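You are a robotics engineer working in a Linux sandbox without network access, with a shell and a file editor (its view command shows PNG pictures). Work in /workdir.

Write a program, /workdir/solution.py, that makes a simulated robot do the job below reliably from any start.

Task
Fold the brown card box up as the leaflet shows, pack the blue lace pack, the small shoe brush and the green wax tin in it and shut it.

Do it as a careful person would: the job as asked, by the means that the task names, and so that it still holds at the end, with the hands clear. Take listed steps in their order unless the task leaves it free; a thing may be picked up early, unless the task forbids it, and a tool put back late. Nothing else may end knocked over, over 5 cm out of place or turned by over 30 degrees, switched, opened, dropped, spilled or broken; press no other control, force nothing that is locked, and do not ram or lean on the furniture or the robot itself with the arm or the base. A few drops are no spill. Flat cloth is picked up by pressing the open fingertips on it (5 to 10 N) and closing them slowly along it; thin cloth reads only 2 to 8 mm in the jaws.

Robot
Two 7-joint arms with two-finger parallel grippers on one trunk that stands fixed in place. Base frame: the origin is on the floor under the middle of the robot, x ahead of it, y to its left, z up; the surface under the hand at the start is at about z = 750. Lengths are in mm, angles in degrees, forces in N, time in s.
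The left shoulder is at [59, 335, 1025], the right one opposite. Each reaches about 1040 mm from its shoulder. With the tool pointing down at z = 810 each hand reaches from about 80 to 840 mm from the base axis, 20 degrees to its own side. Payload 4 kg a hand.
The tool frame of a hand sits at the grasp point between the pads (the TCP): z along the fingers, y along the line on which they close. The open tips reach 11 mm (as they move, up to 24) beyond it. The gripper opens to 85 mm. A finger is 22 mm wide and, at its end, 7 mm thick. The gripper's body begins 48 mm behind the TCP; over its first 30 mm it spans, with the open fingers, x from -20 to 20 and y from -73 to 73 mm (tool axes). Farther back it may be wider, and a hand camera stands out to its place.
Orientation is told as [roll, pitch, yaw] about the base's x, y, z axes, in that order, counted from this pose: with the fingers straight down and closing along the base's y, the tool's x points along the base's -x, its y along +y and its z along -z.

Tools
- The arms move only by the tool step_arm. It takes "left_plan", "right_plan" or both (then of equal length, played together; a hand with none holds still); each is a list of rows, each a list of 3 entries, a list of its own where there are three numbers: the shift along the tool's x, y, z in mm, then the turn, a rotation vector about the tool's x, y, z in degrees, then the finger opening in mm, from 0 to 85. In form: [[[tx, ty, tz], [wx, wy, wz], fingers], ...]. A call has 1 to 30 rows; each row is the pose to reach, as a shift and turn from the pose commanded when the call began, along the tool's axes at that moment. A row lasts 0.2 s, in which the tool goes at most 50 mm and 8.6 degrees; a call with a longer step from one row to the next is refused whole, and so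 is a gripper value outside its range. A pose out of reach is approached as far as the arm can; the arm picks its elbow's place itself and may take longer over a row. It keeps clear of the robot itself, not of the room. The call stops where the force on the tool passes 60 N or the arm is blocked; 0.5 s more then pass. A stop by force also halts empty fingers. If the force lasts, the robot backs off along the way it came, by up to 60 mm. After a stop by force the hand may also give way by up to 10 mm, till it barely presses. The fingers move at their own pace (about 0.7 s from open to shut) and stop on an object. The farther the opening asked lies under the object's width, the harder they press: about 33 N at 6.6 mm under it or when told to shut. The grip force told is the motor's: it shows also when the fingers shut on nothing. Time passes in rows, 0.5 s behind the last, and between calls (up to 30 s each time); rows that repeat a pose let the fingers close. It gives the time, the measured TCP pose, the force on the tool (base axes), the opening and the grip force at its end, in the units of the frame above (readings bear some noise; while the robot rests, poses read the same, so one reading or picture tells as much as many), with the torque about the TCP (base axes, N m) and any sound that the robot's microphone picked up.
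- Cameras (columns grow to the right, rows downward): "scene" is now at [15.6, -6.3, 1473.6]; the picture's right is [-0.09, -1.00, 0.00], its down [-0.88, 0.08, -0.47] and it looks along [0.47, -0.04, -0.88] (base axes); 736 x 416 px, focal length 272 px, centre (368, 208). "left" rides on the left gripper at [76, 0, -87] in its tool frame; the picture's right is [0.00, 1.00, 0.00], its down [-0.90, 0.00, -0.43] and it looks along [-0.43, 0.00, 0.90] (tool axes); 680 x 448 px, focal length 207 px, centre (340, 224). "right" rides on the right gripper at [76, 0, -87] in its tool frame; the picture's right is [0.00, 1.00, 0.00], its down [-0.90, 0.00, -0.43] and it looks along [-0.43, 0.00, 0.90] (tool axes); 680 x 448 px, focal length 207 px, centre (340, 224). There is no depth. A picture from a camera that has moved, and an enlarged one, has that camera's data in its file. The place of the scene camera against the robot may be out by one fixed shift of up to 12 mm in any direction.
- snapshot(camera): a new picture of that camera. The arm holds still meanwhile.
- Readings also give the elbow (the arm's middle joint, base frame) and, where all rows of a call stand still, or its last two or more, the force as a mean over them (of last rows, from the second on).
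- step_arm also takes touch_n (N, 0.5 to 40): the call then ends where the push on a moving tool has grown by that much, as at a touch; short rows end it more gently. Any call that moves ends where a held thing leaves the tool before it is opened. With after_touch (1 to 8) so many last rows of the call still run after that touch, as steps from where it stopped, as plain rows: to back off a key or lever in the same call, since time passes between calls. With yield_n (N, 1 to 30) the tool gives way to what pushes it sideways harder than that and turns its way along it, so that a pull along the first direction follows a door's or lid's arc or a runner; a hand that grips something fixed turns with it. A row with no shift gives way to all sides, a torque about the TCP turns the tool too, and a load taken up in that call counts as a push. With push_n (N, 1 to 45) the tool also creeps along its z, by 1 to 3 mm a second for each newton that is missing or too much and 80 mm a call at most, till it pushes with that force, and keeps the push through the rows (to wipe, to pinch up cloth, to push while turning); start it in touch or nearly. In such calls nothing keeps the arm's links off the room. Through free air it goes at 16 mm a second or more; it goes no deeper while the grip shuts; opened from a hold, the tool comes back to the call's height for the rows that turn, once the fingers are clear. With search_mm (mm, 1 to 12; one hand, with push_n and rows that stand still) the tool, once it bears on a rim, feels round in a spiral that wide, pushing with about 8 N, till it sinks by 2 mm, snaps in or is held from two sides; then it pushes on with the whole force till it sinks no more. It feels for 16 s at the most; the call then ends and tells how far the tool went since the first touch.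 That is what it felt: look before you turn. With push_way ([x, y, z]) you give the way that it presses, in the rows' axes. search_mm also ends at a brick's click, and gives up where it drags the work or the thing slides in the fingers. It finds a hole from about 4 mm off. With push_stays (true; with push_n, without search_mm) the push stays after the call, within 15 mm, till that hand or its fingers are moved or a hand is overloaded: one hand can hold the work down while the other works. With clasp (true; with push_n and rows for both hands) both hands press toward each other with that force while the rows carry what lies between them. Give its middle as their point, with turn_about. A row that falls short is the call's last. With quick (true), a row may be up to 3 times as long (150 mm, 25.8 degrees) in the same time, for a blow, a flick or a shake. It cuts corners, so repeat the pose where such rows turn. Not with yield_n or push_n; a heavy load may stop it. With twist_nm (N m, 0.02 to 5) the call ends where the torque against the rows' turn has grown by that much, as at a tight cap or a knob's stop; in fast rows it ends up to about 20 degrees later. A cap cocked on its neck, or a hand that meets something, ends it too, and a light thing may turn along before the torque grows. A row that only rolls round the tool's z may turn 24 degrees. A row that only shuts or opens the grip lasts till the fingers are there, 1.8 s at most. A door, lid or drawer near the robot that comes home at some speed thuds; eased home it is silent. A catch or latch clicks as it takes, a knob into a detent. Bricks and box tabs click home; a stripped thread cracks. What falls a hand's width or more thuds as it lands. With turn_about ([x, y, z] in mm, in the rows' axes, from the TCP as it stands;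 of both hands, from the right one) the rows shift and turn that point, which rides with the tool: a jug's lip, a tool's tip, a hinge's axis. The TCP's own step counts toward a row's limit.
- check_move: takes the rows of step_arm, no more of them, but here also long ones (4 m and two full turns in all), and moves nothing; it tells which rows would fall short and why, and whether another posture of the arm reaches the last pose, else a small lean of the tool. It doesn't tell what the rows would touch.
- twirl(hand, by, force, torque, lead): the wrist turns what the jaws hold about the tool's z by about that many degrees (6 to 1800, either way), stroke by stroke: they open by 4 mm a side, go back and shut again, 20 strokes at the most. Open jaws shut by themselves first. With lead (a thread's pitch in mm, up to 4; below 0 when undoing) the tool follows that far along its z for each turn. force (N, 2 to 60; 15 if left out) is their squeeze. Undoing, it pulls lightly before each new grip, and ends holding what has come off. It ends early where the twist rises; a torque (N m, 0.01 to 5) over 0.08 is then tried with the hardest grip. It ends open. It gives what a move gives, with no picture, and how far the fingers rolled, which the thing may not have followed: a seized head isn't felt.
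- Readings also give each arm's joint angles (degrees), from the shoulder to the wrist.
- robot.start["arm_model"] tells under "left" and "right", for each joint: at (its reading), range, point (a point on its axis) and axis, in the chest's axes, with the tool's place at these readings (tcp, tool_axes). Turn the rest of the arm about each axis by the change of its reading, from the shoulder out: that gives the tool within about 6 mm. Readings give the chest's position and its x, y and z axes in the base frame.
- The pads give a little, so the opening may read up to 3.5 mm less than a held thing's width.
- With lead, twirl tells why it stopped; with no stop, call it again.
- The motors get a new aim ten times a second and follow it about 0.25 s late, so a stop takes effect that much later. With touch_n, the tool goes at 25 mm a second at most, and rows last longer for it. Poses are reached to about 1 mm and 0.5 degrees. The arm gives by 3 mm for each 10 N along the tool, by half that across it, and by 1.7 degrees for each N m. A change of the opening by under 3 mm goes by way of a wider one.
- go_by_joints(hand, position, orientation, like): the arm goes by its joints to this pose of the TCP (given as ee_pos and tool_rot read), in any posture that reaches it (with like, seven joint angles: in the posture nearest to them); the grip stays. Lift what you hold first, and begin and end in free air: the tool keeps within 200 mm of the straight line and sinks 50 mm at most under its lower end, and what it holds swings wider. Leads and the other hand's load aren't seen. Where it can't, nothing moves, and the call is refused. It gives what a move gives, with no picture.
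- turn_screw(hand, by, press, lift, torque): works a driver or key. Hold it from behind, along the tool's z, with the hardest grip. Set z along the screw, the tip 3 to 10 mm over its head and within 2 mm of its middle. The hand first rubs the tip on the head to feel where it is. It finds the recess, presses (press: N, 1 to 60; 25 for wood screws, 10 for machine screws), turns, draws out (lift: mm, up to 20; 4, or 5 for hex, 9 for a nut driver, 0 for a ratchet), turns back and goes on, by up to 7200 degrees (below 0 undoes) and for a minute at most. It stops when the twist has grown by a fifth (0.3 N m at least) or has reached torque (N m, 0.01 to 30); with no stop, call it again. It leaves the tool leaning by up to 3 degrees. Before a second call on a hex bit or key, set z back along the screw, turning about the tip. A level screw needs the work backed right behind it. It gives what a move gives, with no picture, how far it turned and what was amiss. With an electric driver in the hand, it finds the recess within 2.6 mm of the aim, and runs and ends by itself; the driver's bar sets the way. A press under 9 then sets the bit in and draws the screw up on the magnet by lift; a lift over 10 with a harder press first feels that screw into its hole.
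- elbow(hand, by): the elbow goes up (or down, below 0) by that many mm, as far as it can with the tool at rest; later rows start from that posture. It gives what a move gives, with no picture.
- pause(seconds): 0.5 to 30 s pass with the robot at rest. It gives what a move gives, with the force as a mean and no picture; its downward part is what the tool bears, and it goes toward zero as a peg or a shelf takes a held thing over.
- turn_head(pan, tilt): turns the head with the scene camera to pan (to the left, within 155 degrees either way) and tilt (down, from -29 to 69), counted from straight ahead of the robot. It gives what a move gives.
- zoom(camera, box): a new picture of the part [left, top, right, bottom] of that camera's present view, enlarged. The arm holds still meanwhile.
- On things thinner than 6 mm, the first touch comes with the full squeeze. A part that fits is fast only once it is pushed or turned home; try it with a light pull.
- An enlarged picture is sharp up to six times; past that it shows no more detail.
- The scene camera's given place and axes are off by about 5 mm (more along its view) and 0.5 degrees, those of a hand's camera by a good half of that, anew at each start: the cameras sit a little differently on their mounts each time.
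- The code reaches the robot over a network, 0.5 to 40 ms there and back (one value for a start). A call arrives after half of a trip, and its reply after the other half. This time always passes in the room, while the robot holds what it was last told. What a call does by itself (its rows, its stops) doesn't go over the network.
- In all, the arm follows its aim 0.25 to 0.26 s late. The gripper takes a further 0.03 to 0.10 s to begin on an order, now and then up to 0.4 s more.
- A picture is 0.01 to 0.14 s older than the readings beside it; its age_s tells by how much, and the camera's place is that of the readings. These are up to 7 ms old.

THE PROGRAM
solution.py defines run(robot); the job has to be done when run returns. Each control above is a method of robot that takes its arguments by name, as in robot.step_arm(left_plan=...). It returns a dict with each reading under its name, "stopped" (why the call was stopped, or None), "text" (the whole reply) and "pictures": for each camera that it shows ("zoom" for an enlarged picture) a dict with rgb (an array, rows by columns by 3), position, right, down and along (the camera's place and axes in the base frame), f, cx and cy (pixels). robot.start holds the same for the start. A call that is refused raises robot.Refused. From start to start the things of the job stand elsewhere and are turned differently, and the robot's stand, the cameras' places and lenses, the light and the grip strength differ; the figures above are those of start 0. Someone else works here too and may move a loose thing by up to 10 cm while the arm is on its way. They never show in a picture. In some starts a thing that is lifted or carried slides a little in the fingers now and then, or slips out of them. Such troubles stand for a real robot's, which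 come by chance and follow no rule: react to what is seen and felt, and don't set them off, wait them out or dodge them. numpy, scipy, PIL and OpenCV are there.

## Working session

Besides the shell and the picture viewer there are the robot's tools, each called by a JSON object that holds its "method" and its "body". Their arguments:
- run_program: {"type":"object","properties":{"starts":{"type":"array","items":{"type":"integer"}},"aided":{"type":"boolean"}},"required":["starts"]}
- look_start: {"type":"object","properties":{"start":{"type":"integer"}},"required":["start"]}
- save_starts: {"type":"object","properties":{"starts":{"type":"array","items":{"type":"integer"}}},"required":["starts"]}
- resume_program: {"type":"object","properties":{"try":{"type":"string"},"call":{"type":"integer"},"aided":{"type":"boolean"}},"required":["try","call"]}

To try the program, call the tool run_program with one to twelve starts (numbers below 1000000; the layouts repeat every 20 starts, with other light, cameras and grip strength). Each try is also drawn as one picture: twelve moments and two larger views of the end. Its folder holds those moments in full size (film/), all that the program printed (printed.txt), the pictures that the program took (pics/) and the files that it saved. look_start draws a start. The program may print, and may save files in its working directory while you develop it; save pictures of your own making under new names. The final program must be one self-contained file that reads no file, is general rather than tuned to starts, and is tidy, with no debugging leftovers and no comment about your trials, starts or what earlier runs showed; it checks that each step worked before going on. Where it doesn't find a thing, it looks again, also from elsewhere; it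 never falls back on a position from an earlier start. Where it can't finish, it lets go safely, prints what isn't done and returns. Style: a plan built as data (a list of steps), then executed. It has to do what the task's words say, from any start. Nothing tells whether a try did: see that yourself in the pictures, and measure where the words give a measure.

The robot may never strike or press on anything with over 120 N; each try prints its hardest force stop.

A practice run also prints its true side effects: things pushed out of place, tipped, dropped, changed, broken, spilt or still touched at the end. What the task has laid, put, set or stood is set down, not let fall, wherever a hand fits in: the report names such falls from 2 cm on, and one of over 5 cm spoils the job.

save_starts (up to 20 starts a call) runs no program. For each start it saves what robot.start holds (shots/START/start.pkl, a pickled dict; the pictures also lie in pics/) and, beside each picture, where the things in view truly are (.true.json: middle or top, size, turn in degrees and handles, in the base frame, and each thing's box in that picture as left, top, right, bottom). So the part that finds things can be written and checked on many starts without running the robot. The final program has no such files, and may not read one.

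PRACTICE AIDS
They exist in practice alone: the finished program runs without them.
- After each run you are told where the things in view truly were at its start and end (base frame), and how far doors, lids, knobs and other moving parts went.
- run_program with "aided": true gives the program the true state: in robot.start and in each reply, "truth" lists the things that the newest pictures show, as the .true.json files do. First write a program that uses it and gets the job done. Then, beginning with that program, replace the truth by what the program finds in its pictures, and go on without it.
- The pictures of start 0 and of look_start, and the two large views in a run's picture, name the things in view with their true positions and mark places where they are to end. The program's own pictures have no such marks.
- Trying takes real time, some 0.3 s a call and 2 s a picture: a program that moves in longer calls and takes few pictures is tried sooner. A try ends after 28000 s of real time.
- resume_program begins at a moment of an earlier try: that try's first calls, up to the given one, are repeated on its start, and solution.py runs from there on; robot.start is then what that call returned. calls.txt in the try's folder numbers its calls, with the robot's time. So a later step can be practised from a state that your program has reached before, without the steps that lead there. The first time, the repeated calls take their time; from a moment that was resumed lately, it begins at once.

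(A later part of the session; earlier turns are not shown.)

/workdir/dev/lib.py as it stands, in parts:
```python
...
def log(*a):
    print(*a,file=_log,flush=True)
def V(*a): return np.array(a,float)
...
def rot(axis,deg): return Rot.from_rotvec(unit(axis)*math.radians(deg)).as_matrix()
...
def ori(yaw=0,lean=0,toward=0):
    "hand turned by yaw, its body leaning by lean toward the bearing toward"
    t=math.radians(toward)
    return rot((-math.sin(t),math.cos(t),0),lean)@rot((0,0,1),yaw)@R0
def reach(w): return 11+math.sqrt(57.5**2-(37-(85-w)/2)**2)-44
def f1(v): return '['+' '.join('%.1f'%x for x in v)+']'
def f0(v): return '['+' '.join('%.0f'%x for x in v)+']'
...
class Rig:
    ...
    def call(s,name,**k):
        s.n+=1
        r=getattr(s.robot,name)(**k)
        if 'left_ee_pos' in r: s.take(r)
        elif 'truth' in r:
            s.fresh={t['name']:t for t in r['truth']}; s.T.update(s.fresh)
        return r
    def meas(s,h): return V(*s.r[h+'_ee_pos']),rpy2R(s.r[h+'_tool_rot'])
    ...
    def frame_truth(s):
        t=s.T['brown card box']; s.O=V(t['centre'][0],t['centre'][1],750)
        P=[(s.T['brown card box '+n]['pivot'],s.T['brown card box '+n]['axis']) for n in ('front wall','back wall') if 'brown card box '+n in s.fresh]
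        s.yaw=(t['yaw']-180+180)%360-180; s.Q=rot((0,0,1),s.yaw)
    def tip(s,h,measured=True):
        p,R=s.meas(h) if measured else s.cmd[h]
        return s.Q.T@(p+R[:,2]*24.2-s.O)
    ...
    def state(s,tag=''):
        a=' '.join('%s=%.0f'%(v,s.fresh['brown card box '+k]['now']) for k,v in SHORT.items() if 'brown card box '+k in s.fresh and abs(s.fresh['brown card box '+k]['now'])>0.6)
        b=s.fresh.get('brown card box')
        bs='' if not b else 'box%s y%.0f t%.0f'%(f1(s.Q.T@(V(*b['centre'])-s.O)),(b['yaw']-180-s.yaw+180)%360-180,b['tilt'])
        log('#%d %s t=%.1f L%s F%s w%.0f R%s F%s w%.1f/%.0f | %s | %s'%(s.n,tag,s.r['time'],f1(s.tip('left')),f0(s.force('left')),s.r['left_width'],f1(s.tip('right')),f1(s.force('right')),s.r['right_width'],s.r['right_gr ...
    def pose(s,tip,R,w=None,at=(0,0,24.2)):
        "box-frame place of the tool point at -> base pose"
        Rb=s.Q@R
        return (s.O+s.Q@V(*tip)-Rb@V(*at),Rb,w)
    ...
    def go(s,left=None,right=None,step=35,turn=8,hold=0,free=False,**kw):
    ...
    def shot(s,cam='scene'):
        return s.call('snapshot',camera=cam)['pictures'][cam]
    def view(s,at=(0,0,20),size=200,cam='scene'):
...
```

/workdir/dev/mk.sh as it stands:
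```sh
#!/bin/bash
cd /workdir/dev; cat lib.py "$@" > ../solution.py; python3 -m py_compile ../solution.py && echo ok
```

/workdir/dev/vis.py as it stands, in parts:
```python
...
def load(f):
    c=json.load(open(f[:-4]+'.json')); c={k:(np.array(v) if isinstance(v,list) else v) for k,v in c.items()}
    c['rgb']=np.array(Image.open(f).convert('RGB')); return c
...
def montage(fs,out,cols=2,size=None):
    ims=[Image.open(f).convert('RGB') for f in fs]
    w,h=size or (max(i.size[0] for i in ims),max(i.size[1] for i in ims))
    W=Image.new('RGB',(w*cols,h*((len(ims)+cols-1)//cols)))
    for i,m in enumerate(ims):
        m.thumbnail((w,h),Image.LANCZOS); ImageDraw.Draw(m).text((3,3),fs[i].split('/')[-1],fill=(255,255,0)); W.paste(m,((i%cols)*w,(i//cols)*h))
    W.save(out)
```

View /workdir/tmp/m1.png

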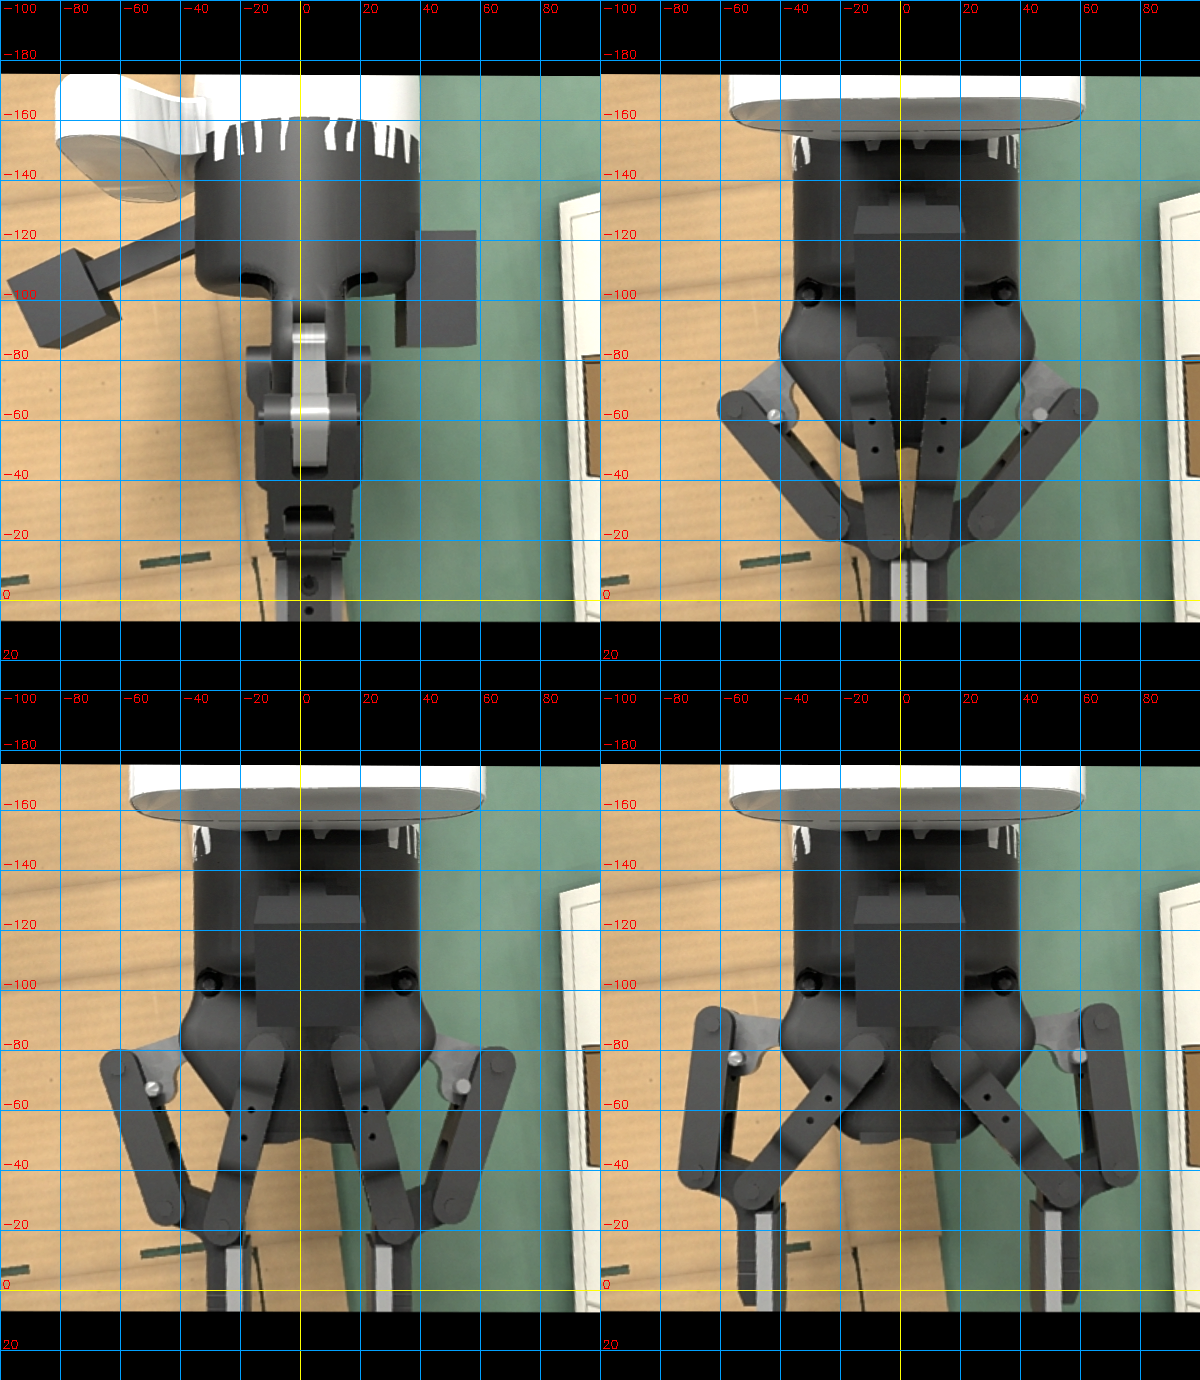

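```bash
cd /workdir/dev
cat > e2.py <<'E'
def run(robot):
    g=Rig(robot); g.shot('scene'); g.frame_truth()
    R=ori(90)
    at=lambda w:(0,0,reach(w))
    g.go(left=g.pose((48,200,120),R,52,at(52)),right=g.pose((-100,-150,250),ori(0),60),free=True)
    g.go(left=g.pose((48,196,8),R,52,at(52)),free=True,hold=1)
    g.view((48,180,0),120,'left'); g.state('above')
    g.go(left=g.pose((48,196,-6),R,52,at(52)),step=2,touch_n=3); g.state('touch')
    z=g.tip('left')[2]; log('z',z-(24.2-reach(52)))
    g.go(left=g.pose((48,196,1.5),R,52,at(52)),step=2,hold=1); g.state('up')
    g.go(left=g.pose((48,187,1.5),R,52,at(52)),step=2,hold=1); g.shot('scene'); g.state('pushed')
    g.view((48,180,0),120,'left')
    g.go(left=[g.pose((48,187,0.3),R,w,at(max(w,33))) for w in (46,40,34,26)],hold=3); g.shot('scene');g.state('shut')
    g.view((48,180,0),120,'left')
    g.go(left=g.pose((48,185,30),R,26,at(33)),step=8,hold=1); g.shot('scene');g.state('lift')
    g.go(left=g.pose((48,178,90),R,26,at(33)),step=10,hold=1); g.shot('scene');g.state('lift')
    g.view((0,0,0),400)
    g.call('pause',seconds=5);g.shot('scene');g.state('held')
E
./mk.sh e2.py
```

```text
ok
```

{"method": "run_program", "body": {"starts": [0], "aided": true}}

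```text
start 0: the program ran to its end; ended at 20 s after 23 calls; force stops 0; side effects: none; picture: runs/015_start0/film.png
truly, at the start (base frame, mm): brown card box middle [478.0, -141.0, 751.0], turned 169.0 degrees; blue lace pack middle [572.0, 273.0, 759.0], turned 110.0 degrees; brown card box inside top [478.0, -143.0, 753.0], turned 169.0 degrees; small shoe brush middle [479.0, 139.0, 760.0], turned -42.0 degrees; green wax tin middle [315.0, 201.0, 760.0], turned 30.0 degrees; brown card box back wall middle [460.0, -240.0, 751.0], turned to -0.0 degrees (shut 90.0, open 0.0); brown card box left side middle [587.0, -162.0, 751.0], turned to 0.0 degrees (shut 90.0, open 0.0); brown card box left back ear middle [568.0, -260.0, 751.0], turned to 0.0 degrees (shut 90.0, open 0.0); brown card box front wall middle [497.0, -42.0, 751.0], turned to -0.0 degrees (shut 90.0, open 0.0); brown card box right side middle [370.0, -120.0, 751.0], turned to 0.0 degrees (shut 90.0, open 0.0); brown card box left front ear middle [606.0, -61.0, 751.0], turned to -0.0 degrees (shut 90.0, open 0.0); brown card box lid middle [442.0, -334.0, 751.0], turned to 0.0 degrees (shut 90.0, open 0.0); brown card box right back ear middle [351.0, -219.0, 751.0], turned to 0.0 degrees (shut 90.0, open 0.0); brown card box left lid wing middle [540.0, -355.0, 751.0], turned to 0.0 degrees (shut 90.0, open 0.0); brown card box wall top middle [502.0, -15.0, 751.0], turned to -0.0 degrees (shut 90.0, open 0.0); brown card box inner wall middle [507.0, 11.0, 751.0], turned to 0.0 degrees (shut 90.0, open 0.0)
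truly, at the end (base frame, mm): brown card box middle [477.0, -145.0, 752.0], turned 169.0 degrees; blue lace pack middle [572.0, 273.0, 759.0], turned 110.0 degrees; brown card box inside top [477.0, -147.0, 753.0], turned 169.0 degrees; small shoe brush middle [479.0, 139.0, 760.0], turned -42.0 degrees; green wax tin middle [315.0, 201.0, 760.0], turned 30.0 degrees; brown card box inner wall middle [507.0, 7.0, 752.0], turned to 0.0 degrees (shut 90.0, open 0.0); brown card box wall top middle [502.0, -19.0, 752.0], turned to -0.0 degrees (shut 90.0, open 0.0); brown card box front wall middle [497.0, -46.0, 752.0], turned to 0.0 degrees (shut 90.0, open 0.0); brown card box left front ear middle [606.0, -66.0, 752.0], turned to 0.0 degrees (shut 90.0, open 0.0); brown card box right front ear middle [389.0, -23.0, 752.0], turned to 0.0 degrees (shut 90.0, open 0.0); brown card box left side middle [586.0, -167.0, 752.0], turned to 0.0 degrees (shut 90.0, open 0.0); leaflet middle [776.0, -51.0, 883.0], turned -100.0 degrees; brown card box right side middle [369.0, -124.0, 752.0], turned to 0.0 degrees (shut 90.0, open 0.0); brown card box right back ear middle [350.0, -222.0, 752.0], turned to 0.0 degrees (shut 90.0, open 0.0); brown card box right lid wing middle [340.0, -321.0, 752.0], turned to 0.0 degrees (shut 90.0, open 0.0); brown card box back wall middle [458.0, -244.0, 752.0], turned to -0.0 degrees (shut 90.0, open 0.0)
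truly, parts that move: brown card box back wall turns from 90 (shut) to 0 (open) degrees: -0 at the start, -0 to -0 on the way, -0 at the end; brown card box left side turns from 90 (shut) to 0 (open) degrees: 0 at the start, 0 to 0 on the way, 0 at the end; brown card box left back ear turns from 90 (shut) to 0 (open) degrees: 0 at the start, 0 to 0 on the way, 0 at the end; brown card box front wall turns from 90 (shut) to 0 (open) degrees: -0 at the start, -0 to -0 on the way, 0 at the end; brown card box right side turns from 90 (shut) to 0 (open) degrees: 0 at the start, 0 to 0 on the way, 0 at the end; brown card box left front ear turns from 90 (shut) to 0 (open) degrees: -0 at the start, -0 to -0 on the way, 0 at the end; brown card box lid turns from 90 (shut) to 0 (open) degrees: 0 at the start, 0 to 0 on the way, 0 at the end; brown card box right back ear turns from 90 (shut) to 0 (open) degrees: 0 at the start, 0 to 0 on the way, 0 at the end
```

```bash
cd /workdir/runs; d=$(ls -d * | tail -1); cat $d/log.txt; cd ../dev; python3 -c "
from vis import *
montage(sorted(glob.glob('../runs/$d/pics/*zoom.png')),'../tmp/m1.png',2,(680,448))"
```

```text
#5 above t=4.1 L[48.6 196.5 4.6] F[-0 0 0] w52 R[-99.7 -149.9 250.1] F[-0.2 0.1 -0.2] w60.3/0 |  | box[0.0 0.0 1.0] y0 t0
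   stopped: row 6 (left hand): the force on the tool changed 
#6 touch t=5.9 L[47.9 196.6 -3.5] F[0 -1 -0] w52 R[-99.7 -149.9 250.0] F[-0.7 1.1 0.1] w60.3/0 |  | box[0.0 0.0 1.0] y0 t0
z -6.978422208406028
#7 up t=6.8 L[48.2 196.6 -2.5] F[-0 0 0] w52 R[-99.7 -149.9 250.0] F[0.2 -0.1 -0.2] w60.3/0 |  | box[0.0 0.0 1.0] y0 t0
#9 pushed t=8.5 L[47.8 188.1 -2.7] F[0 -1 -1] w52 R[-99.7 -149.9 250.0] F[-0.6 -0.1 0.6] w60.3/0 |  | box[0.2 -1.0 1.0] y0 t0
#13 shut t=11.1 L[48.2 187.5 -0.4] F[0 0 1] w26 R[-99.7 -149.9 250.0] F[0.4 -0.7 0.5] w60.3/0 |  | box[-0.2 -4.1 2.0] y0 t0
#17 lift t=12.7 L[48.1 185.5 28.4] F[-0 -1 -0] w26 R[-99.7 -149.9 250.0] F[-0.3 0.6 0.0] w60.3/0 |  | box[-0.2 -4.1 2.0] y0 t0
#19 lift t=14.8 L[48.0 177.8 89.2] F[-0 0 -1] w26 R[-99.7 -149.9 250.0] F[-0.3 0.0 -0.3] w60.3/0 |  | box[-0.2 -4.1 2.0] y0 t0
#23 held t=20.4 L[47.9 177.9 88.9] F[0 -0 0] w26 R[-99.7 -149.9 250.0] F[-0.6 -0.6 0.1] w60.3/0 |  | box[-0.2 -4.1 2.0] y0 t0
```

View /workdir/tmp/m1.png

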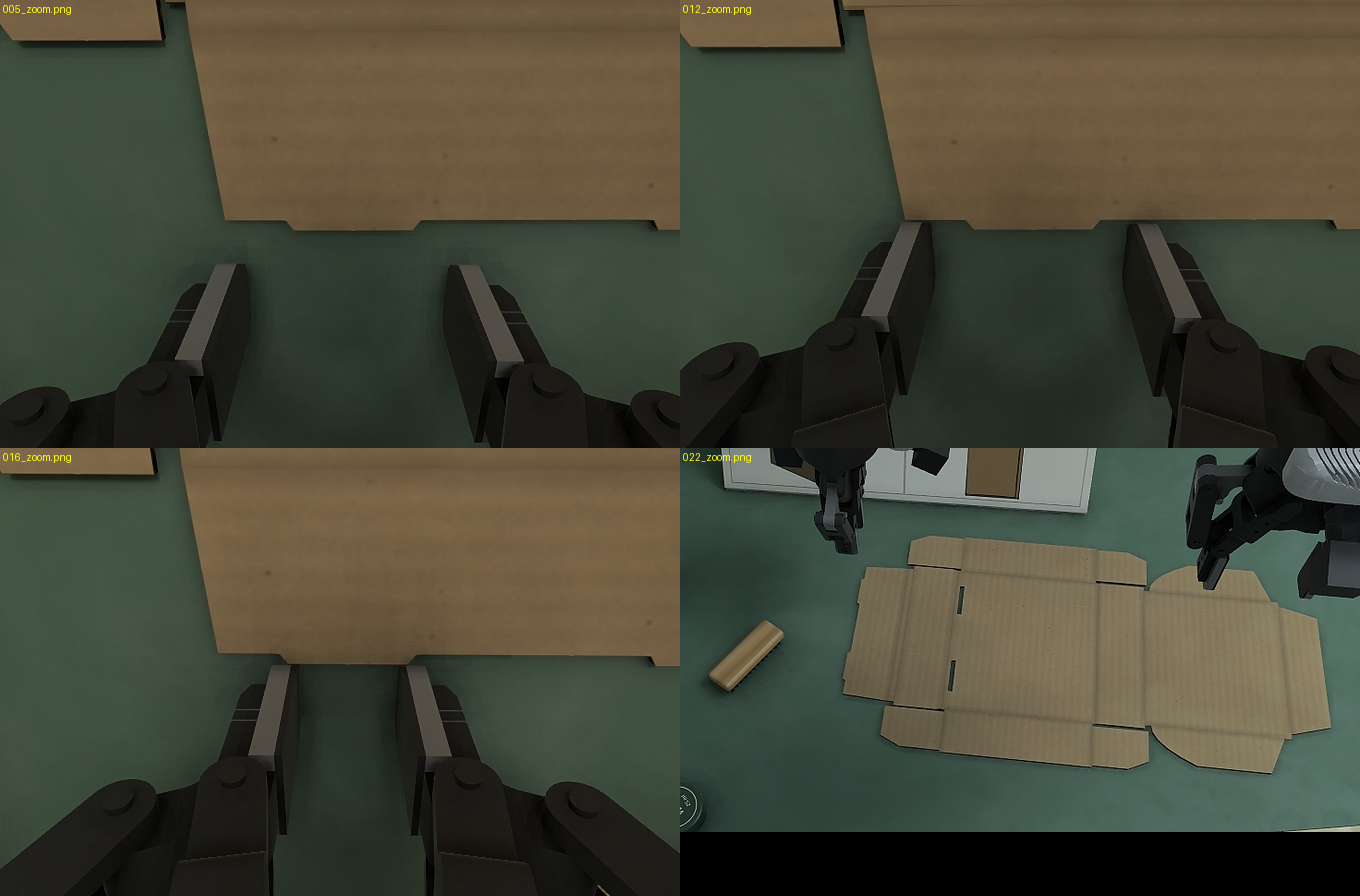

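```bash
cd /workdir/dev; cat > e2.py <<'E'
def run(robot):
    g=Rig(robot); g.shot('scene'); g.frame_truth()
    R=ori(-90,35,270)
    at=lambda w:(-11,0,reach(w))
    g.go(right=g.pose((0,70.6,60),R,72,at(72)),free=True)
    g.go(right=g.pose((0,70.6,10),R,72,at(72)),free=True,hold=1)
    g.view((0,70,0),120,'right'); g.state('above')
    def corner(w): p,Rm=g.meas('right'); return f1(g.Q.T@(p+Rm@V(*at(w))-g.O))
    log(corner(72))
    g.go(right=g.pose((0,70.6,-4),R,72,at(72)),step=2,touch_n=3); g.state('touch'); log(corner(72))
    g.view((0,70,0),120,'right')
    g.go(right=[g.pose((0,70.6,0),R,w,at(max(w,58))) for w in (68,63,58,50)],hold=3); g.shot('scene');g.state('shut'); log(corner(58))
    g.view((0,70,0),120,'right')
    g.go(right=g.pose((0,68,30),R,50,at(58)),step=8,hold=1); g.shot('scene');g.state('lift')
    g.go(right=g.pose((0,62,80),R,50,at(58)),step=10,hold=1); g.shot('scene');g.state('lift')
    g.view((0,0,0),400)
    g.call('pause',seconds=5);g.shot('scene');g.state('held')
E
./mk.sh e2.py
```

```text
ok
```

{"method": "run_program", "body": {"starts": [0], "aided": true}}

```text
start 0: the program ran to its end; ended at 18 s after 20 calls; force stops 0; side effects: kit box is still touched; picture: runs/016_start0/film.png
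truly, at the start (base frame, mm): brown card box middle [478.0, -141.0, 751.0], turned 169.0 degrees; blue lace pack middle [572.0, 273.0, 759.0], turned 110.0 degrees; brown card box inside top [478.0, -143.0, 753.0], turned 169.0 degrees; small shoe brush middle [479.0, 139.0, 760.0], turned -42.0 degrees; green wax tin middle [315.0, 201.0, 760.0], turned 30.0 degrees; brown card box back wall middle [460.0, -240.0, 751.0], turned to -0.0 degrees (shut 90.0, open 0.0); brown card box left side middle [587.0, -162.0, 751.0], turned to 0.0 degrees (shut 90.0, open 0.0); brown card box left back ear middle [568.0, -260.0, 751.0], turned to 0.0 degrees (shut 90.0, open 0.0); brown card box front wall middle [497.0, -42.0, 751.0], turned to -0.0 degrees (shut 90.0, open 0.0); brown card box right side middle [370.0, -120.0, 751.0], turned to 0.0 degrees (shut 90.0, open 0.0); brown card box left front ear middle [606.0, -61.0, 751.0], turned to -0.0 degrees (shut 90.0, open 0.0); brown card box lid middle [442.0, -334.0, 751.0], turned to 0.0 degrees (shut 90.0, open 0.0); brown card box right back ear middle [351.0, -219.0, 751.0], turned to 0.0 degrees (shut 90.0, open 0.0); brown card box left lid wing middle [540.0, -355.0, 751.0], turned to 0.0 degrees (shut 90.0, open 0.0); brown card box wall top middle [502.0, -15.0, 751.0], turned to -0.0 degrees (shut 90.0, open 0.0); brown card box inner wall middle [507.0, 11.0, 751.0], turned to 0.0 degrees (shut 90.0, open 0.0)
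truly, at the end (base frame, mm): brown card box middle [477.0, -149.0, 830.0], turned 169.0 degrees; blue lace pack middle [572.0, 273.0, 759.0], turned 110.0 degrees; brown card box inside top [477.0, -150.0, 832.0], turned 169.0 degrees; small shoe brush middle [479.0, 139.0, 760.0], turned -42.0 degrees; green wax tin middle [315.0, 201.0, 760.0], turned 30.0 degrees; brown card box front wall middle [496.0, -50.0, 831.0], turned to 0.0 degrees (shut 90.0, open 0.0); brown card box wall top middle [501.0, -23.0, 831.0], turned to -0.0 degrees (shut 90.0, open 0.0); brown card box inner wall middle [506.0, 4.0, 831.0], turned to -0.0 degrees (shut 90.0, open 0.0); brown card box right front ear middle [388.0, -27.0, 831.0], turned to 0.0 degrees (shut 90.0, open 0.0); brown card box left front ear middle [605.0, -69.0, 831.0], turned to 0.0 degrees (shut 90.0, open 0.0); brown card box right side middle [368.0, -128.0, 830.0], turned to 0.0 degrees (shut 90.0, open 0.0); brown card box left side middle [586.0, -169.0, 830.0], turned to 0.1 degrees (shut 90.0, open 0.0); brown card box back wall middle [458.0, -248.0, 829.0], turned to -1.1 degrees (shut 90.0, open 0.0); brown card box right back ear middle [350.0, -226.0, 830.0], turned to -0.0 degrees (shut 90.0, open 0.0); brown card box left back ear middle [567.0, -268.0, 830.0], turned to -0.0 degrees (shut 90.0, open 0.0); brown card box lid middle [440.0, -341.0, 827.0], turned to -0.2 degrees (shut 90.0, open 0.0)
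truly, parts that move: brown card box back wall turns from 90 (shut) to 0 (open) degrees: -0 at the start, -1.1 to -0 on the way, -1.1 at the end; brown card box left side turns from 90 (shut) to 0 (open) degrees: 0 at the start, 0 to 0.1 on the way, 0.1 at the end; brown card box left back ear turns from 90 (shut) to 0 (open) degrees: 0 at the start, 0 to 0 on the way, -0 at the end; brown card box front wall turns from 90 (shut) to 0 (open) degrees: -0 at the start, -0 to -0 on the way, 0 at the end; brown card box right side turns from 90 (shut) to 0 (open) degrees: 0 at the start, 0 to 0 on the way, 0 at the end; brown card box left front ear turns from 90 (shut) to 0 (open) degrees: -0 at the start, -0 to -0 on the way, 0 at the end; brown card box lid turns from 90 (shut) to 0 (open) degrees: 0 at the start, -0.2 to 0 on the way, -0.2 at the end; brown card box right back ear turns from 90 (shut) to 0 (open) degrees: 0 at the start, 0 to 0 on the way, -0 at the end
```

```bash
cd /workdir/runs; d=$(ls -d * | tail -1); cat $d/log.txt; cd ../dev; python3 -c "
from vis import *
montage(sorted(glob.glob('../runs/$d/pics/*zoom.png')),'../tmp/m1.png',2,(680,448))"
```

```text
#5 above t=4.5 L[-85.0 402.3 227.7] F[1 -0 0] w85 R[0.1 84.0 9.0] F[-0.3 -0.3 -0.2] w72.3/0 |  | box[0.0 0.0 1.0] y0 t0
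[0.2 70.1 9.6]
   stopped: row 6 (right hand): the force on the tool changed
#6 touch t=6.3 L[-85.1 402.2 227.7] F[-1 1 -0] w85 R[0.8 85.2 1.2] F[-0.9 -0.5 1.3] w72.3/0 |  | box[0.0 0.0 2.0] y0 t0
[0.8 71.3 1.8]
#10 shut t=8.5 L[-85.1 402.2 227.7] F[-1 -0 -0] w85 R[1.0 82.2 3.1] F[-0.2 -1.1 5.3] w57.7/30 |  | box[0.8 1.2 2.0] y0 t0
[1.1 70.5 0.6]
#14 lift t=10.1 L[-85.0 402.3 227.6] F[0 1 0] w85 R[0.4 80.1 33.2] F[0.1 -0.2 -0.2] w57.7/30 | BW=-1 | box[0.2 -1.0 31.0] y0 t0
#16 lift t=12.0 L[-85.0 402.3 227.6] F[-0 0 1] w85 R[0.5 73.4 82.3] F[-0.8 -0.5 -0.2] w57.7/30 | BW=-1 | box[0.5 -8.0 81.0] y0 t0
#20 held t=17.6 L[-85.0 402.3 227.6] F[0 -0 1] w85 R[0.5 73.5 82.1] F[-0.4 -0.3 0.1] w57.7/30 | BW=-1 | box[0.5 -8.0 80.0] y0 t0
```

View /workdir/tmp/m1.png

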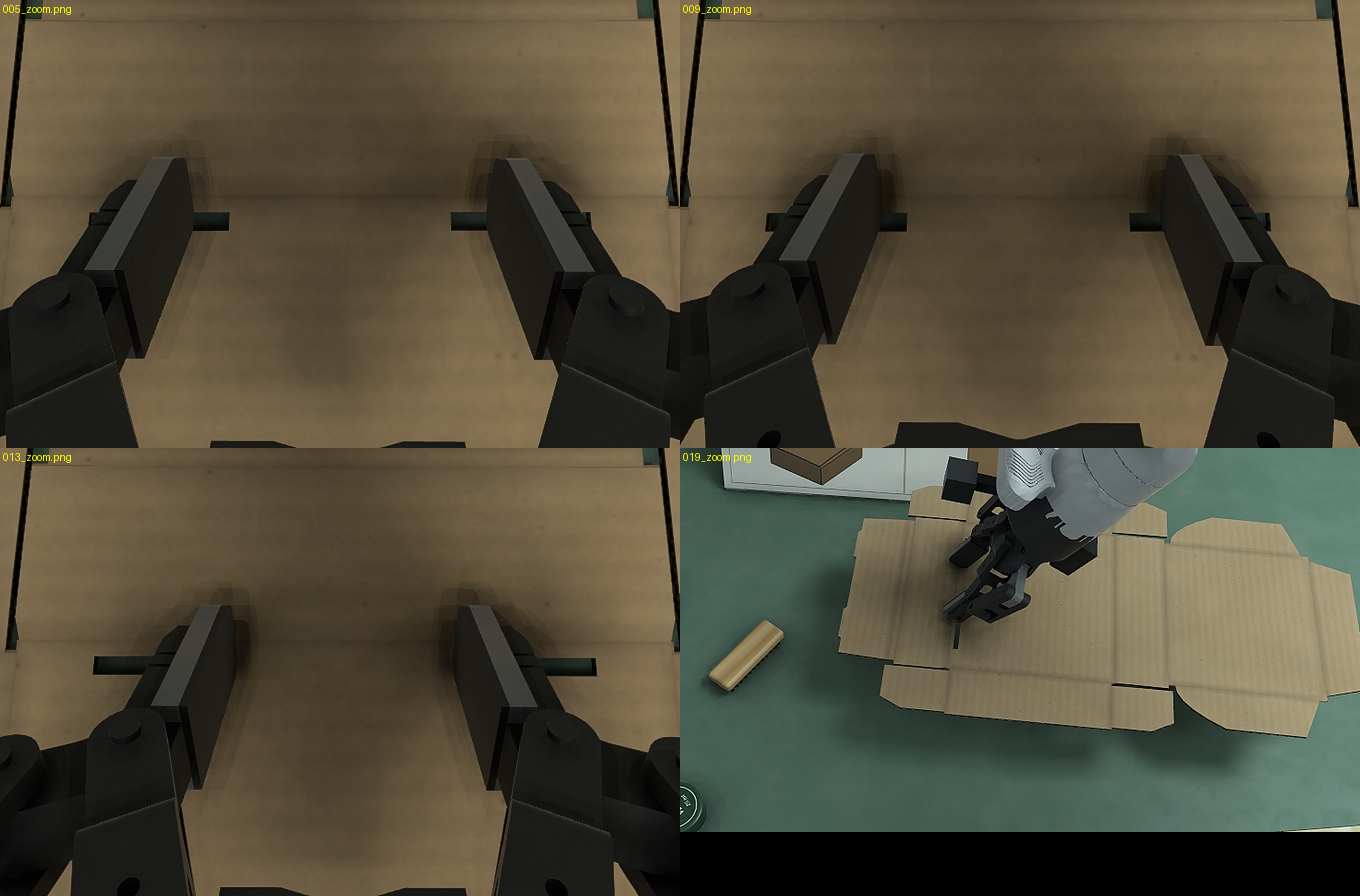

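```bash
cd /workdir/dev
cat > st.py <<'E'
def e2(deg): return V(math.cos(math.radians(deg)),math.sin(math.radians(deg)))
PINCH_R=ori(-90,35,270); PINCH_AT=V(0,70.6,0.8)
def J(g,tag=''): log('   J',tag,f0(g.r['left_joint angles']),f0(g.r['right_joint angles']))
def see(g,tag): g.shot('scene'); g.state(tag)
def setframe(g,x,y,yaw): g.O=V(x,y,750); g.yaw=yaw; g.Q=rot((0,0,1),yaw)
def pinch_pose(g,lift=0,M=np.eye(3),pivot=(0,0,0),w=50):
    p=V(*pivot)+M@(PINCH_AT-V(*pivot))+V(0,0,lift)
    return g.pose(p,M@PINCH_R,w,(-11,0,reach(58)))
def pinch(g):
    R=PINCH_R; at=lambda w:(-11,0,reach(w))
    g.go(right=g.pose((0,70.6,60),R,72,at(72)),free=True)
    g.go(right=g.pose((0,70.6,8),R,72,at(72)),free=True,hold=1)
    g.go(right=g.pose((0,70.6,-4),R,72,at(72)),step=2,touch_n=3)
    g.go(right=[g.pose((0,70.6,0),R,w,at(max(w,58))) for w in (68,63,58,50)],hold=3); g.state('pinched')
def carry(g,x,y,yaw):
    a=pinch_pose(g,6); setframe(g,x,y,yaw)
    g.go(right=[a,pinch_pose(g,6),pinch_pose(g,0)],step=20,turn=4); see(g,'carried')
def side_tip(s,phi,b,lean,m=20,pre=0):
    e=e2(phi); P=V(86.5,1.5)+1.5*V(e[1],-e[0])+48*e-m*e2(max(phi,90-lean))
    return V(s*(P[0]-pre),b,P[1])
def side_hand(s,lean,yaw):
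    R=ori(yaw,lean,0 if s>0 else 180); return R,(11*np.sign(-s*R[0,0]),0,24.2)
def raise_side(g,s,pivot_a,yaw):
    lean=30; R,at=side_hand(s,lean,yaw); piv=V(-s*pivot_a,0,0); b=62
    t0=math.degrees(math.asin(33/(145+pivot_a)))
    def both(phi,t,out=0,pre=0,up=0,lift=0):
        M=rot((0,1,0),-s*t)
        p=piv+M@(side_tip(s,phi,b,lean,pre=pre)+V(s*out,0,0)-piv)+V(0,0,up)
        return g.pose(p,R,0,at),pinch_pose(g,lift,M,piv)
    l,r=both(0,t0,out=22,up=90); g.go(left=l,right=r,free=True); J(g)
    g.go(left=[both(0,t0,out=22)[0],both(0,t0,out=2)[0]],step=20,hold=1); see(g,'under')
    for chunk in ((4,8,12,16,20),(25,30,35,40,45),(52,60,68,76,84,92,100)):
        P=[both(phi,t0*max(0,1-phi/38),pre=3,lift=-6*min(1,phi/45)) for phi in chunk]
        g.go(left=[p[0] for p in P],right=[p[1] for p in P]); see(g,'phi%d'%chunk[-1])
    J(g); g.view((0,0,20),350)
    g.go(left=[both(phi,0)[0] for phi in (80,60,45)]+[both(45,0,out=15)[0],both(45,0,out=25,up=120)[0]],step=25)
    g.go(right=pinch_pose(g,0)); see(g,'rest')
E
cat > e2.py <<'E'
def run(robot):
    g=Rig(robot); g.shot('scene'); g.frame_truth()
    pinch(g); carry(g,420,-150,0)
    raise_side(g,1,134.5,0)
    raise_side(g,-1,88,0)
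E
./mk.sh st.py e2.py
cat > show.sh <<'E'
#!/bin/bash
cd /workdir/runs; d=$(ls -d * | tail -1); echo $d; cat $d/log.txt; cd ../dev; python3 -c "
from vis import *
fs=sorted(glob.glob('../runs/$d/pics/*zoom.png'))[-${1:-6}:]
if fs: montage(fs,'../tmp/m1.png',2 if len(fs)<5 else 3,(736,416) if len(fs)<5 else (552,312))"
E
chmod +x show.sh
```

```text
ok
```

{"method": "run_program", "body": {"starts": [0], "aided": true}}

```text
start 0: the program ran to its end; ended at 28 s after 34 calls; force stops 6, the hardest at 96 N; side effects: none; picture: runs/017_start0/film.png
truly, at the start (base frame, mm): brown card box middle [478.0, -141.0, 751.0], turned 169.0 degrees; blue lace pack middle [572.0, 273.0, 759.0], turned 110.0 degrees; brown card box inside top [478.0, -143.0, 753.0], turned 169.0 degrees; small shoe brush middle [479.0, 139.0, 760.0], turned -42.0 degrees; green wax tin middle [315.0, 201.0, 760.0], turned 30.0 degrees; brown card box back wall middle [460.0, -240.0, 751.0], turned to -0.0 degrees (shut 90.0, open 0.0); brown card box left side middle [587.0, -162.0, 751.0], turned to 0.0 degrees (shut 90.0, open 0.0); brown card box left back ear middle [568.0, -260.0, 751.0], turned to 0.0 degrees (shut 90.0, open 0.0); brown card box front wall middle [497.0, -42.0, 751.0], turned to -0.0 degrees (shut 90.0, open 0.0); brown card box right side middle [370.0, -120.0, 751.0], turned to 0.0 degrees (shut 90.0, open 0.0); brown card box left front ear middle [606.0, -61.0, 751.0], turned to -0.0 degrees (shut 90.0, open 0.0); brown card box lid middle [442.0, -334.0, 751.0], turned to 0.0 degrees (shut 90.0, open 0.0); brown card box right back ear middle [351.0, -219.0, 751.0], turned to 0.0 degrees (shut 90.0, open 0.0); brown card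 box left lid wing middle [540.0, -355.0, 751.0], turned to 0.0 degrees (shut 90.0, open 0.0); brown card box wall top middle [502.0, -15.0, 751.0], turned to -0.0 degrees (shut 90.0, open 0.0); brown card box inner wall middle [507.0, 11.0, 751.0], turned to 0.0 degrees (shut 90.0, open 0.0)
truly, at the end (base frame, mm): brown card box middle [354.0, -150.0, 751.0], turned -175.0 degrees; blue lace pack middle [572.0, 273.0, 759.0], turned 110.0 degrees; brown card box inside top [355.0, -152.0, 753.0], turned -175.0 degrees; small shoe brush middle [479.0, 139.0, 760.0], turned -42.0 degrees; green wax tin middle [315.0, 201.0, 760.0], turned 30.0 degrees; brown card box front wall middle [345.0, -50.0, 752.0], turned to 0.3 degrees (shut 90.0, open 0.0); brown card box wall top middle [343.0, -22.0, 752.0], turned to 0.0 degrees (shut 90.0, open 0.0); brown card box inner wall middle [340.0, 4.0, 752.0], turned to -0.0 degrees (shut 90.0, open 0.0); brown card box right front ear middle [235.0, -58.0, 752.0], turned to 0.5 degrees (shut 90.0, open 0.0); brown card box right side middle [244.0, -160.0, 752.0], turned to 0.7 degrees (shut 90.0, open 0.0); brown card box left front ear middle [455.0, -38.0, 752.0], turned to 0.4 degrees (shut 90.0, open 0.0); brown card box left side middle [465.0, -140.0, 752.0], turned to 0.6 degrees (shut 90.0, open 0.0); brown card box back wall middle [364.0, -250.0, 751.0], turned to -0.0 degrees (shut 90.0, open 0.0); brown card box right back ear middle [253.0, -260.0, 752.0], turned to 0.6 degrees (shut 90.0, open 0.0); brown card box left back ear middle [473.0, -240.0, 752.0], turned to 0.5 degrees (shut 90.0, open 0.0); brown card box lid middle [372.0, -346.0, 751.0], turned to 0.0 degrees (shut 90.0, open 0.0)
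truly, parts that move: brown card box back wall turns from 90 (shut) to 0 (open) degrees: -0 at the start, -1.4 to 1.8 on the way, -0 at the end; brown card box left side turns from 90 (shut) to 0 (open) degrees: 0 at the start, 0 to 1.3 on the way, 0.6 at the end; brown card box left back ear turns from 90 (shut) to 0 (open) degrees: 0 at the start, 0 to 1.3 on the way, 0.5 at the end; brown card box front wall turns from 90 (shut) to 0 (open) degrees: -0 at the start, -0 to 1 on the way, 0.3 at the end; brown card box right side turns from 90 (shut) to 0 (open) degrees: 0 at the start, 0 to 1.6 on the way, 0.7 at the end; brown card box left front ear turns from 90 (shut) to 0 (open) degrees: -0 at the start, -0 to 0.6 on the way, 0.4 at the end; brown card box lid turns from 90 (shut) to 0 (open) degrees: 0 at the start, -0.3 to 1.5 on the way, 0 at the end; brown card box right back ear turns from 90 (shut) to 0 (open) degrees: 0 at the start, 0 to 1.3 on the way, 0.6 at the end
```

```bash
/workdir/dev/show.sh
```

```text
017_start0
   stopped: row 6 (right hand): the force on the tool changed
#5 pinched t=8.4 L[-85.1 402.2 227.7] F[-1 -1 0] w85 R[0.9 82.0 3.1] F[0.8 -0.1 3.2] w58.3/31 |  | box[1.0 0.2 2.0] y0 t0
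#7 carried t=10.1 L[51.2 420.1 227.6] F[-1 0 0] w85 R[-0.1 82.7 3.2] F[-0.8 -0.4 0.7] w58.3/31 |  | box[0.0 2.0 2.0] y0 t0
   !! short left [-25.3 72.6 26.7] [27.5, 74.9, -22.8, 8.0, 8.9, 117.8, 145.1] ['left hand out of reach, approached as far as the arm can: row 10 (row 10: joint 6 at its end (1 is at the shoulder); short by 16.0 mm and 1.0 degrees)', "left joints allow a turn about the tool's z of: [30.0, -320.0]", "right joints allow a turn about the tool's z of: [350.0, -180.0]"]
   J  [28 75 -23 8 9 118 145] [-20 51 -45 127 -5 -1 88]
   !! short left [-4.9 69.8 113.5] [27.4, 75.0, -23.0, 8.7, 8.7, 116.7, 145.1] ['left hand out of reach, approached as far as the arm can: row 1 (row 1: joint 6 at its end (1 is at the shoulder); short by 12.0 mm and 1.0 degrees)', "left joints allow a turn about the tool's z of: [30.0, -320.0]"]
#10 under t=13.7 L[133.7 131.7 120.4] F[-0 1 -1] w0 R[-1.1 81.7 19.3] F[-0.5 0.6 -0.3] w58.3/31 |  | box[0.0 1.0 17.0] y0 t7
   !! short left [3.1 66.6 107.2] [28.0, 76.6, -22.8, 6.2, 8.7, 117.7, 145.2] ['left hand out of reach, approached as far as the arm can: row 1 (row 1: joint 6 at its end (1 is at the shoulder); short by 27.0 mm and 1.0 degrees)', "left joints allow a turn about the tool's z of: [30.0, -320.0]", "right joints allow a turn about the tool's z of: [360.0, -260.0]"]
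#12 phi20 t=14.6 L[133.7 128.5 114.0] F[0 0 -0] w0 R[-1.0 82.5 17.0] F[0.2 0.2 0.3] w58.3/31 | SN=1 | box[0.0 2.0 15.0] y0 t6
   !! short left [11.9 63.6 97.7] [28.1, 76.5, -22.8, 7.6, 8.6, 116.5, 145.0] ['left hand out of reach, approached as far as the arm can: row 1 (row 1: joint 6 at its end (1 is at the shoulder); short by 25.0 mm and 1.0 degrees)', "left joints allow a turn about the tool's z of: [30.0, -320.0]", "right joints allow a turn about the tool's z of: [340.0, -180.0]"]
   !! short right [-2.1 0.3 16.8] [-19.5, 52.0, -45.0, 125.7, -5.2, 0.9, 88.1] ['left hand out of reach, approached as far as the arm can: row 1 (row 1: joint 6 at its end (1 is at the shoulder); short by 25.0 mm and 1.0 degrees)', "left joints allow a turn about the tool's z of: [30.0, -320.0]", "right joints allow a turn about the tool's z of: [340.0, -180.0]"]
#14 phi45 t=15.4 L[132.2 125.5 108.1] F[0 0 -0] w0 R[-0.3 82.6 14.2] F[0.8 -0.3 -0.1] w58.3/31 | SN=2 | box[0.0 2.0 12.0] y0 t5
   !! short left [39.2 60.6 80.8] [28.2, 77.4, -23.1, 6.5, 8.3, 116.8, 145.1] ['left hand out of reach, approached as far as the arm can: row 1 (row 1: joint 6 at its end (1 is at the shoulder); short by 23.0 mm and 1.0 degrees)', "left joints allow a turn about the tool's z of: [30.0, -320.0]", "right joints allow a turn about the tool's z of: [330.0, -170.0]"]
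#16 phi100 t=16.1 L[130.9 122.3 103.6] F[-0 0 -0] w0 R[0.1 82.8 3.0] F[-0.9 -1.2 13.7] w58.3/31 | SN=1 | box[0.0 2.0 1.0] y0 t0
   J  [28 77 -23 6 8 117 145] [-19 54 -44 121 -6 8 87]
   !! short left [-19.7 57.2 -32.6] [28.2, 77.0, -23.2, 8.8, 8.2, 115.1, 144.6] ['left hand out of reach, approached as far as the arm can: row 1 (row 1: joint 6 at its end (1 is at the shoulder); short by 15.0 mm and 1.0 degrees)', "left joints allow a turn about the tool's z of: [30.0, -320.0]"]
#21 rest t=17.6 L[128.7 119.0 98.1] F[-0 -1 0] w0 R[0.2 82.7 2.9] F[0.6 0.2 1.4] w58.3/31 | SN=1 | box[1.0 1.0 2.0] y0 t0
   stopped: row 7 (left hand): the force on the tool passed i
   J  [44 34 -12 93 18 50 109] [-25 54 -49 124 -5 16 90]
   stopped: row 6 (right hand): the force on the tool passed 
#24 under t=22.1 L[-52.7 81.0 96.0] F[0 2 2] w0 R[-105.0 71.9 21.9] F[-2.2 -0.8 -1.2] w58.3/31 | BW=2 SF=1 SN=1 EbF=1 EbN=1 LID=2 | box[-89.0 -7.0 14.0] y12 t4
   stopped: row 3 (left hand): the force on the tool passed i
#26 phi20 t=23.1 L[-41.6 89.5 82.8] F[21 6 2] w0 R[-86.8 79.9 8.7] F[-0.5 0.9 5.3] w58.3/30 | BW=-1 SF=1 SN=1 EbF=1 EbN=1 EfN=1 FW=1 | box[-72.0 0.0 7.0] y9 t3
   stopped: row 3 (left hand): the force on the tool passed i
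#28 phi45 t=24.2 L[-49.1 83.4 80.6] F[0 0 -1] w0 R[-105.2 75.2 5.3] F[0.8 -2.7 -0.3] w58.3/29 | SF=1 SN=1 EbF=1 EbN=1 EfN=1 FW=1 | box[-91.0 -4.0 2.0] y11 t0
   stopped: row 3 (left hand): the force on the tool passed i
#30 phi100 t=25.2 L[-45.3 82.5 82.5] F[1 0 1] w0 R[-104.3 74.7 7.2] F[2.2 -2.6 6.8] w48.1/2 | SF=1 SN=1 EbF=1 EbN=1 EfN=1 | box[-82.0 -4.0 2.0] y9 t0
   J  [67 32 3 111 42 29 72] [-28 60 -50 135 4 1 93]
   stopped: row 4 (left hand): the force on the tool passed i
   stopped: row 3 (right hand): the arm was blocked (hand on 
#34 rest t=28.2 L[-37.1 84.6 76.4] F[-0 0 0] w0 R[-81.2 80.8 14.8] F[-1.4 -0.4 -0.3] w50.2/0 | SN=1 | box[-66.0 0.0 1.0] y5 t0
```

View /workdir/tmp/m1.png

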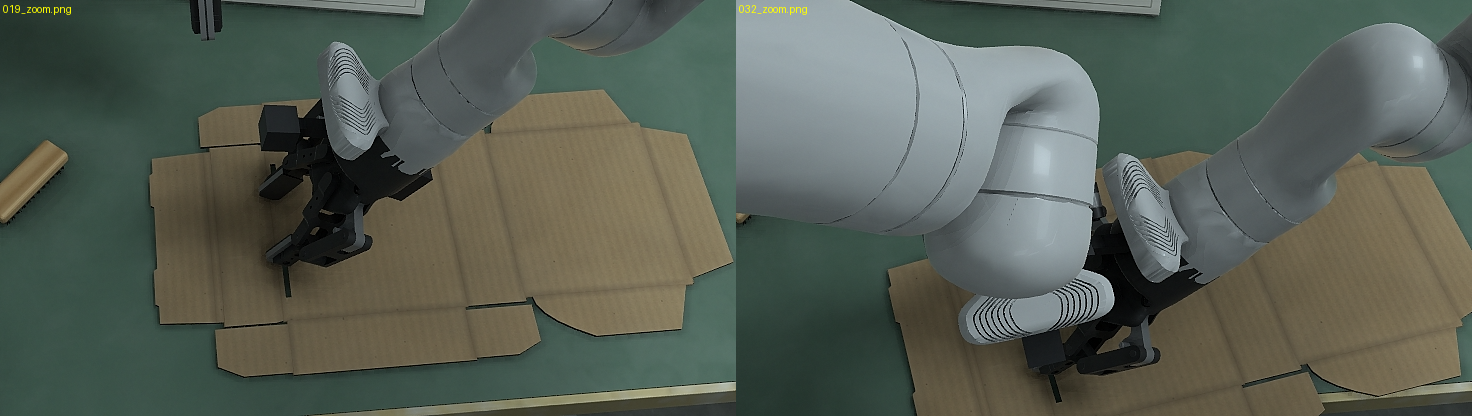

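```bash
cd /workdir; python3 -c "
import pickle,numpy as np
s=pickle.load(open('shots/0/start.pkl','rb'))
print(s.keys())
import pprint; pprint.pprint(s['arm_model'],width=200,compact=True)
print(s['text'])
"
```

```text
dict_keys(['stopped', 'text', 'time', 'left_ee_pos', 'left_tool_rot', 'left_wrist_force', 'left_moment', 'left_width', 'left_grasp_force', 'left_joint angles', 'left_elbow', 'right_ee_pos', 'right_tool_rot', 'right_wrist_force', 'right_moment', 'right_width', 'right_grasp_force', 'right_joint angles', 'right_elbow', 'chest position', 'chest axes', 'head pan, tilt', 'pictures', 'arm_model'])
{'left': {'at': [-9.91, 18.97, -24.35, 93.91, 8.27, 68.89, 163.75],
          'axis': [[0.0, 0.0, -1.0], [-0.172, 0.9851, 0.0], [0.3203, 0.0559, 0.9457], [0.2273, 0.9646, -0.134], [0.8956, -0.2611, -0.3601], [0.2799, 0.96, 0.0001], [0.0002, 0.0001, -1.0]],
          'point': [[60.0, 330.0, -128.4], [59.1, 335.3, 0.0], [125.4, 353.3, 198.9], [191.3, 359.0, 398.8], [376.5, 298.4, 324.6], [471.4, 270.6, 286.4], [471.3, 270.4, 119.0]],
          'range': [[-175.0, 175.0], [-126.0, 126.0], [-175.0, 175.0], [2.0, 145.0], [-175.0, 175.0], [-117.0, 117.0], [-175.0, 175.0]],
          'slides': [False, False, False, False, False, False, False],
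          'tcp': [471.4, 270.4, -23.1],
          'tool_axes': [[-1.0, 0.0, -0.0002], [0.0, 1.0, 0.0001], [0.0002, 0.0001, -1.0]]},
 'right': {'at': [-12.65, 32.04, -50.44, 81.25, 24.7, 78.14, 141.51],
           'axis': [[0.0, 0.0, 1.0], [0.2191, 0.9757, 0.0], [-0.5176, 0.1162, -0.8477], [-0.4982, 0.7646, 0.409], [-0.7663, -0.6089, 0.205], [-0.6222, 0.7829, 0.0], [-0.0005, -0.0003, 1.0]],
           'point': [[60.0, -330.0, -128.4], [58.8, -335.2, 0.0], [166.3, -365.9, 178.3], [272.0, -385.5, 359.3], [428.6, -253.7, 319.2], [509.6, -189.0, 297.5], [509.6, -188.9, 130.0]],
           'range': [[-175.0, 175.0], [-126.0, 126.0], [-175.0, 175.0], [2.0, 145.0], [-175.0, 175.0], [-117.0, 117.0], [-175.0, 175.0]],
           'slides': [False, False, False, False, False, False, False],
           'tcp': [509.7, -188.8, -12.0],
           'tool_axes': [[-1.0, 0.0003, -0.0005], [0.0003, 1.0, 0.0003], [0.0005, 0.0003, -1.0]]}}
time: 0.0
left_ee_pos: [471.2, 270.1, 1001.8]
left_tool_rot: [0.0, 0.0, 0.0]
left_wrist_force: [-0.3, 0.5, -0.3]
left_moment: [0.01, -0.01, -0.01]
left_width: 85.2
left_grasp_force: 0.2
left_joint angles: [-9.9, 19.0, -24.3, 93.9, 8.3, 68.9, 163.7]
left_elbow: [194.9, 357.5, 1424.9]
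right_ee_pos: [509.4, -188.8, 1012.9]
right_tool_rot: [0.0, 0.0, 0.0]
right_wrist_force: [0.1, 0.8, 0.6]
right_moment: [0.02, 0.0, -0.01]
right_width: 85.1
right_grasp_force: 0.0
right_joint angles: [-12.7, 32.0, -50.4, 81.3, 24.7, 78.1, 141.5]
right_elbow: [272.1, -385.6, 1383.8]
chest position: [-0.0, 0.0, 1024.8]
chest axes: [[1.0, 0.0, 0.0], [0.0, 1.0, 0.0], [0.0, 0.0, 1.0]]
head pan, tilt: [-5.0, 61.8]
```

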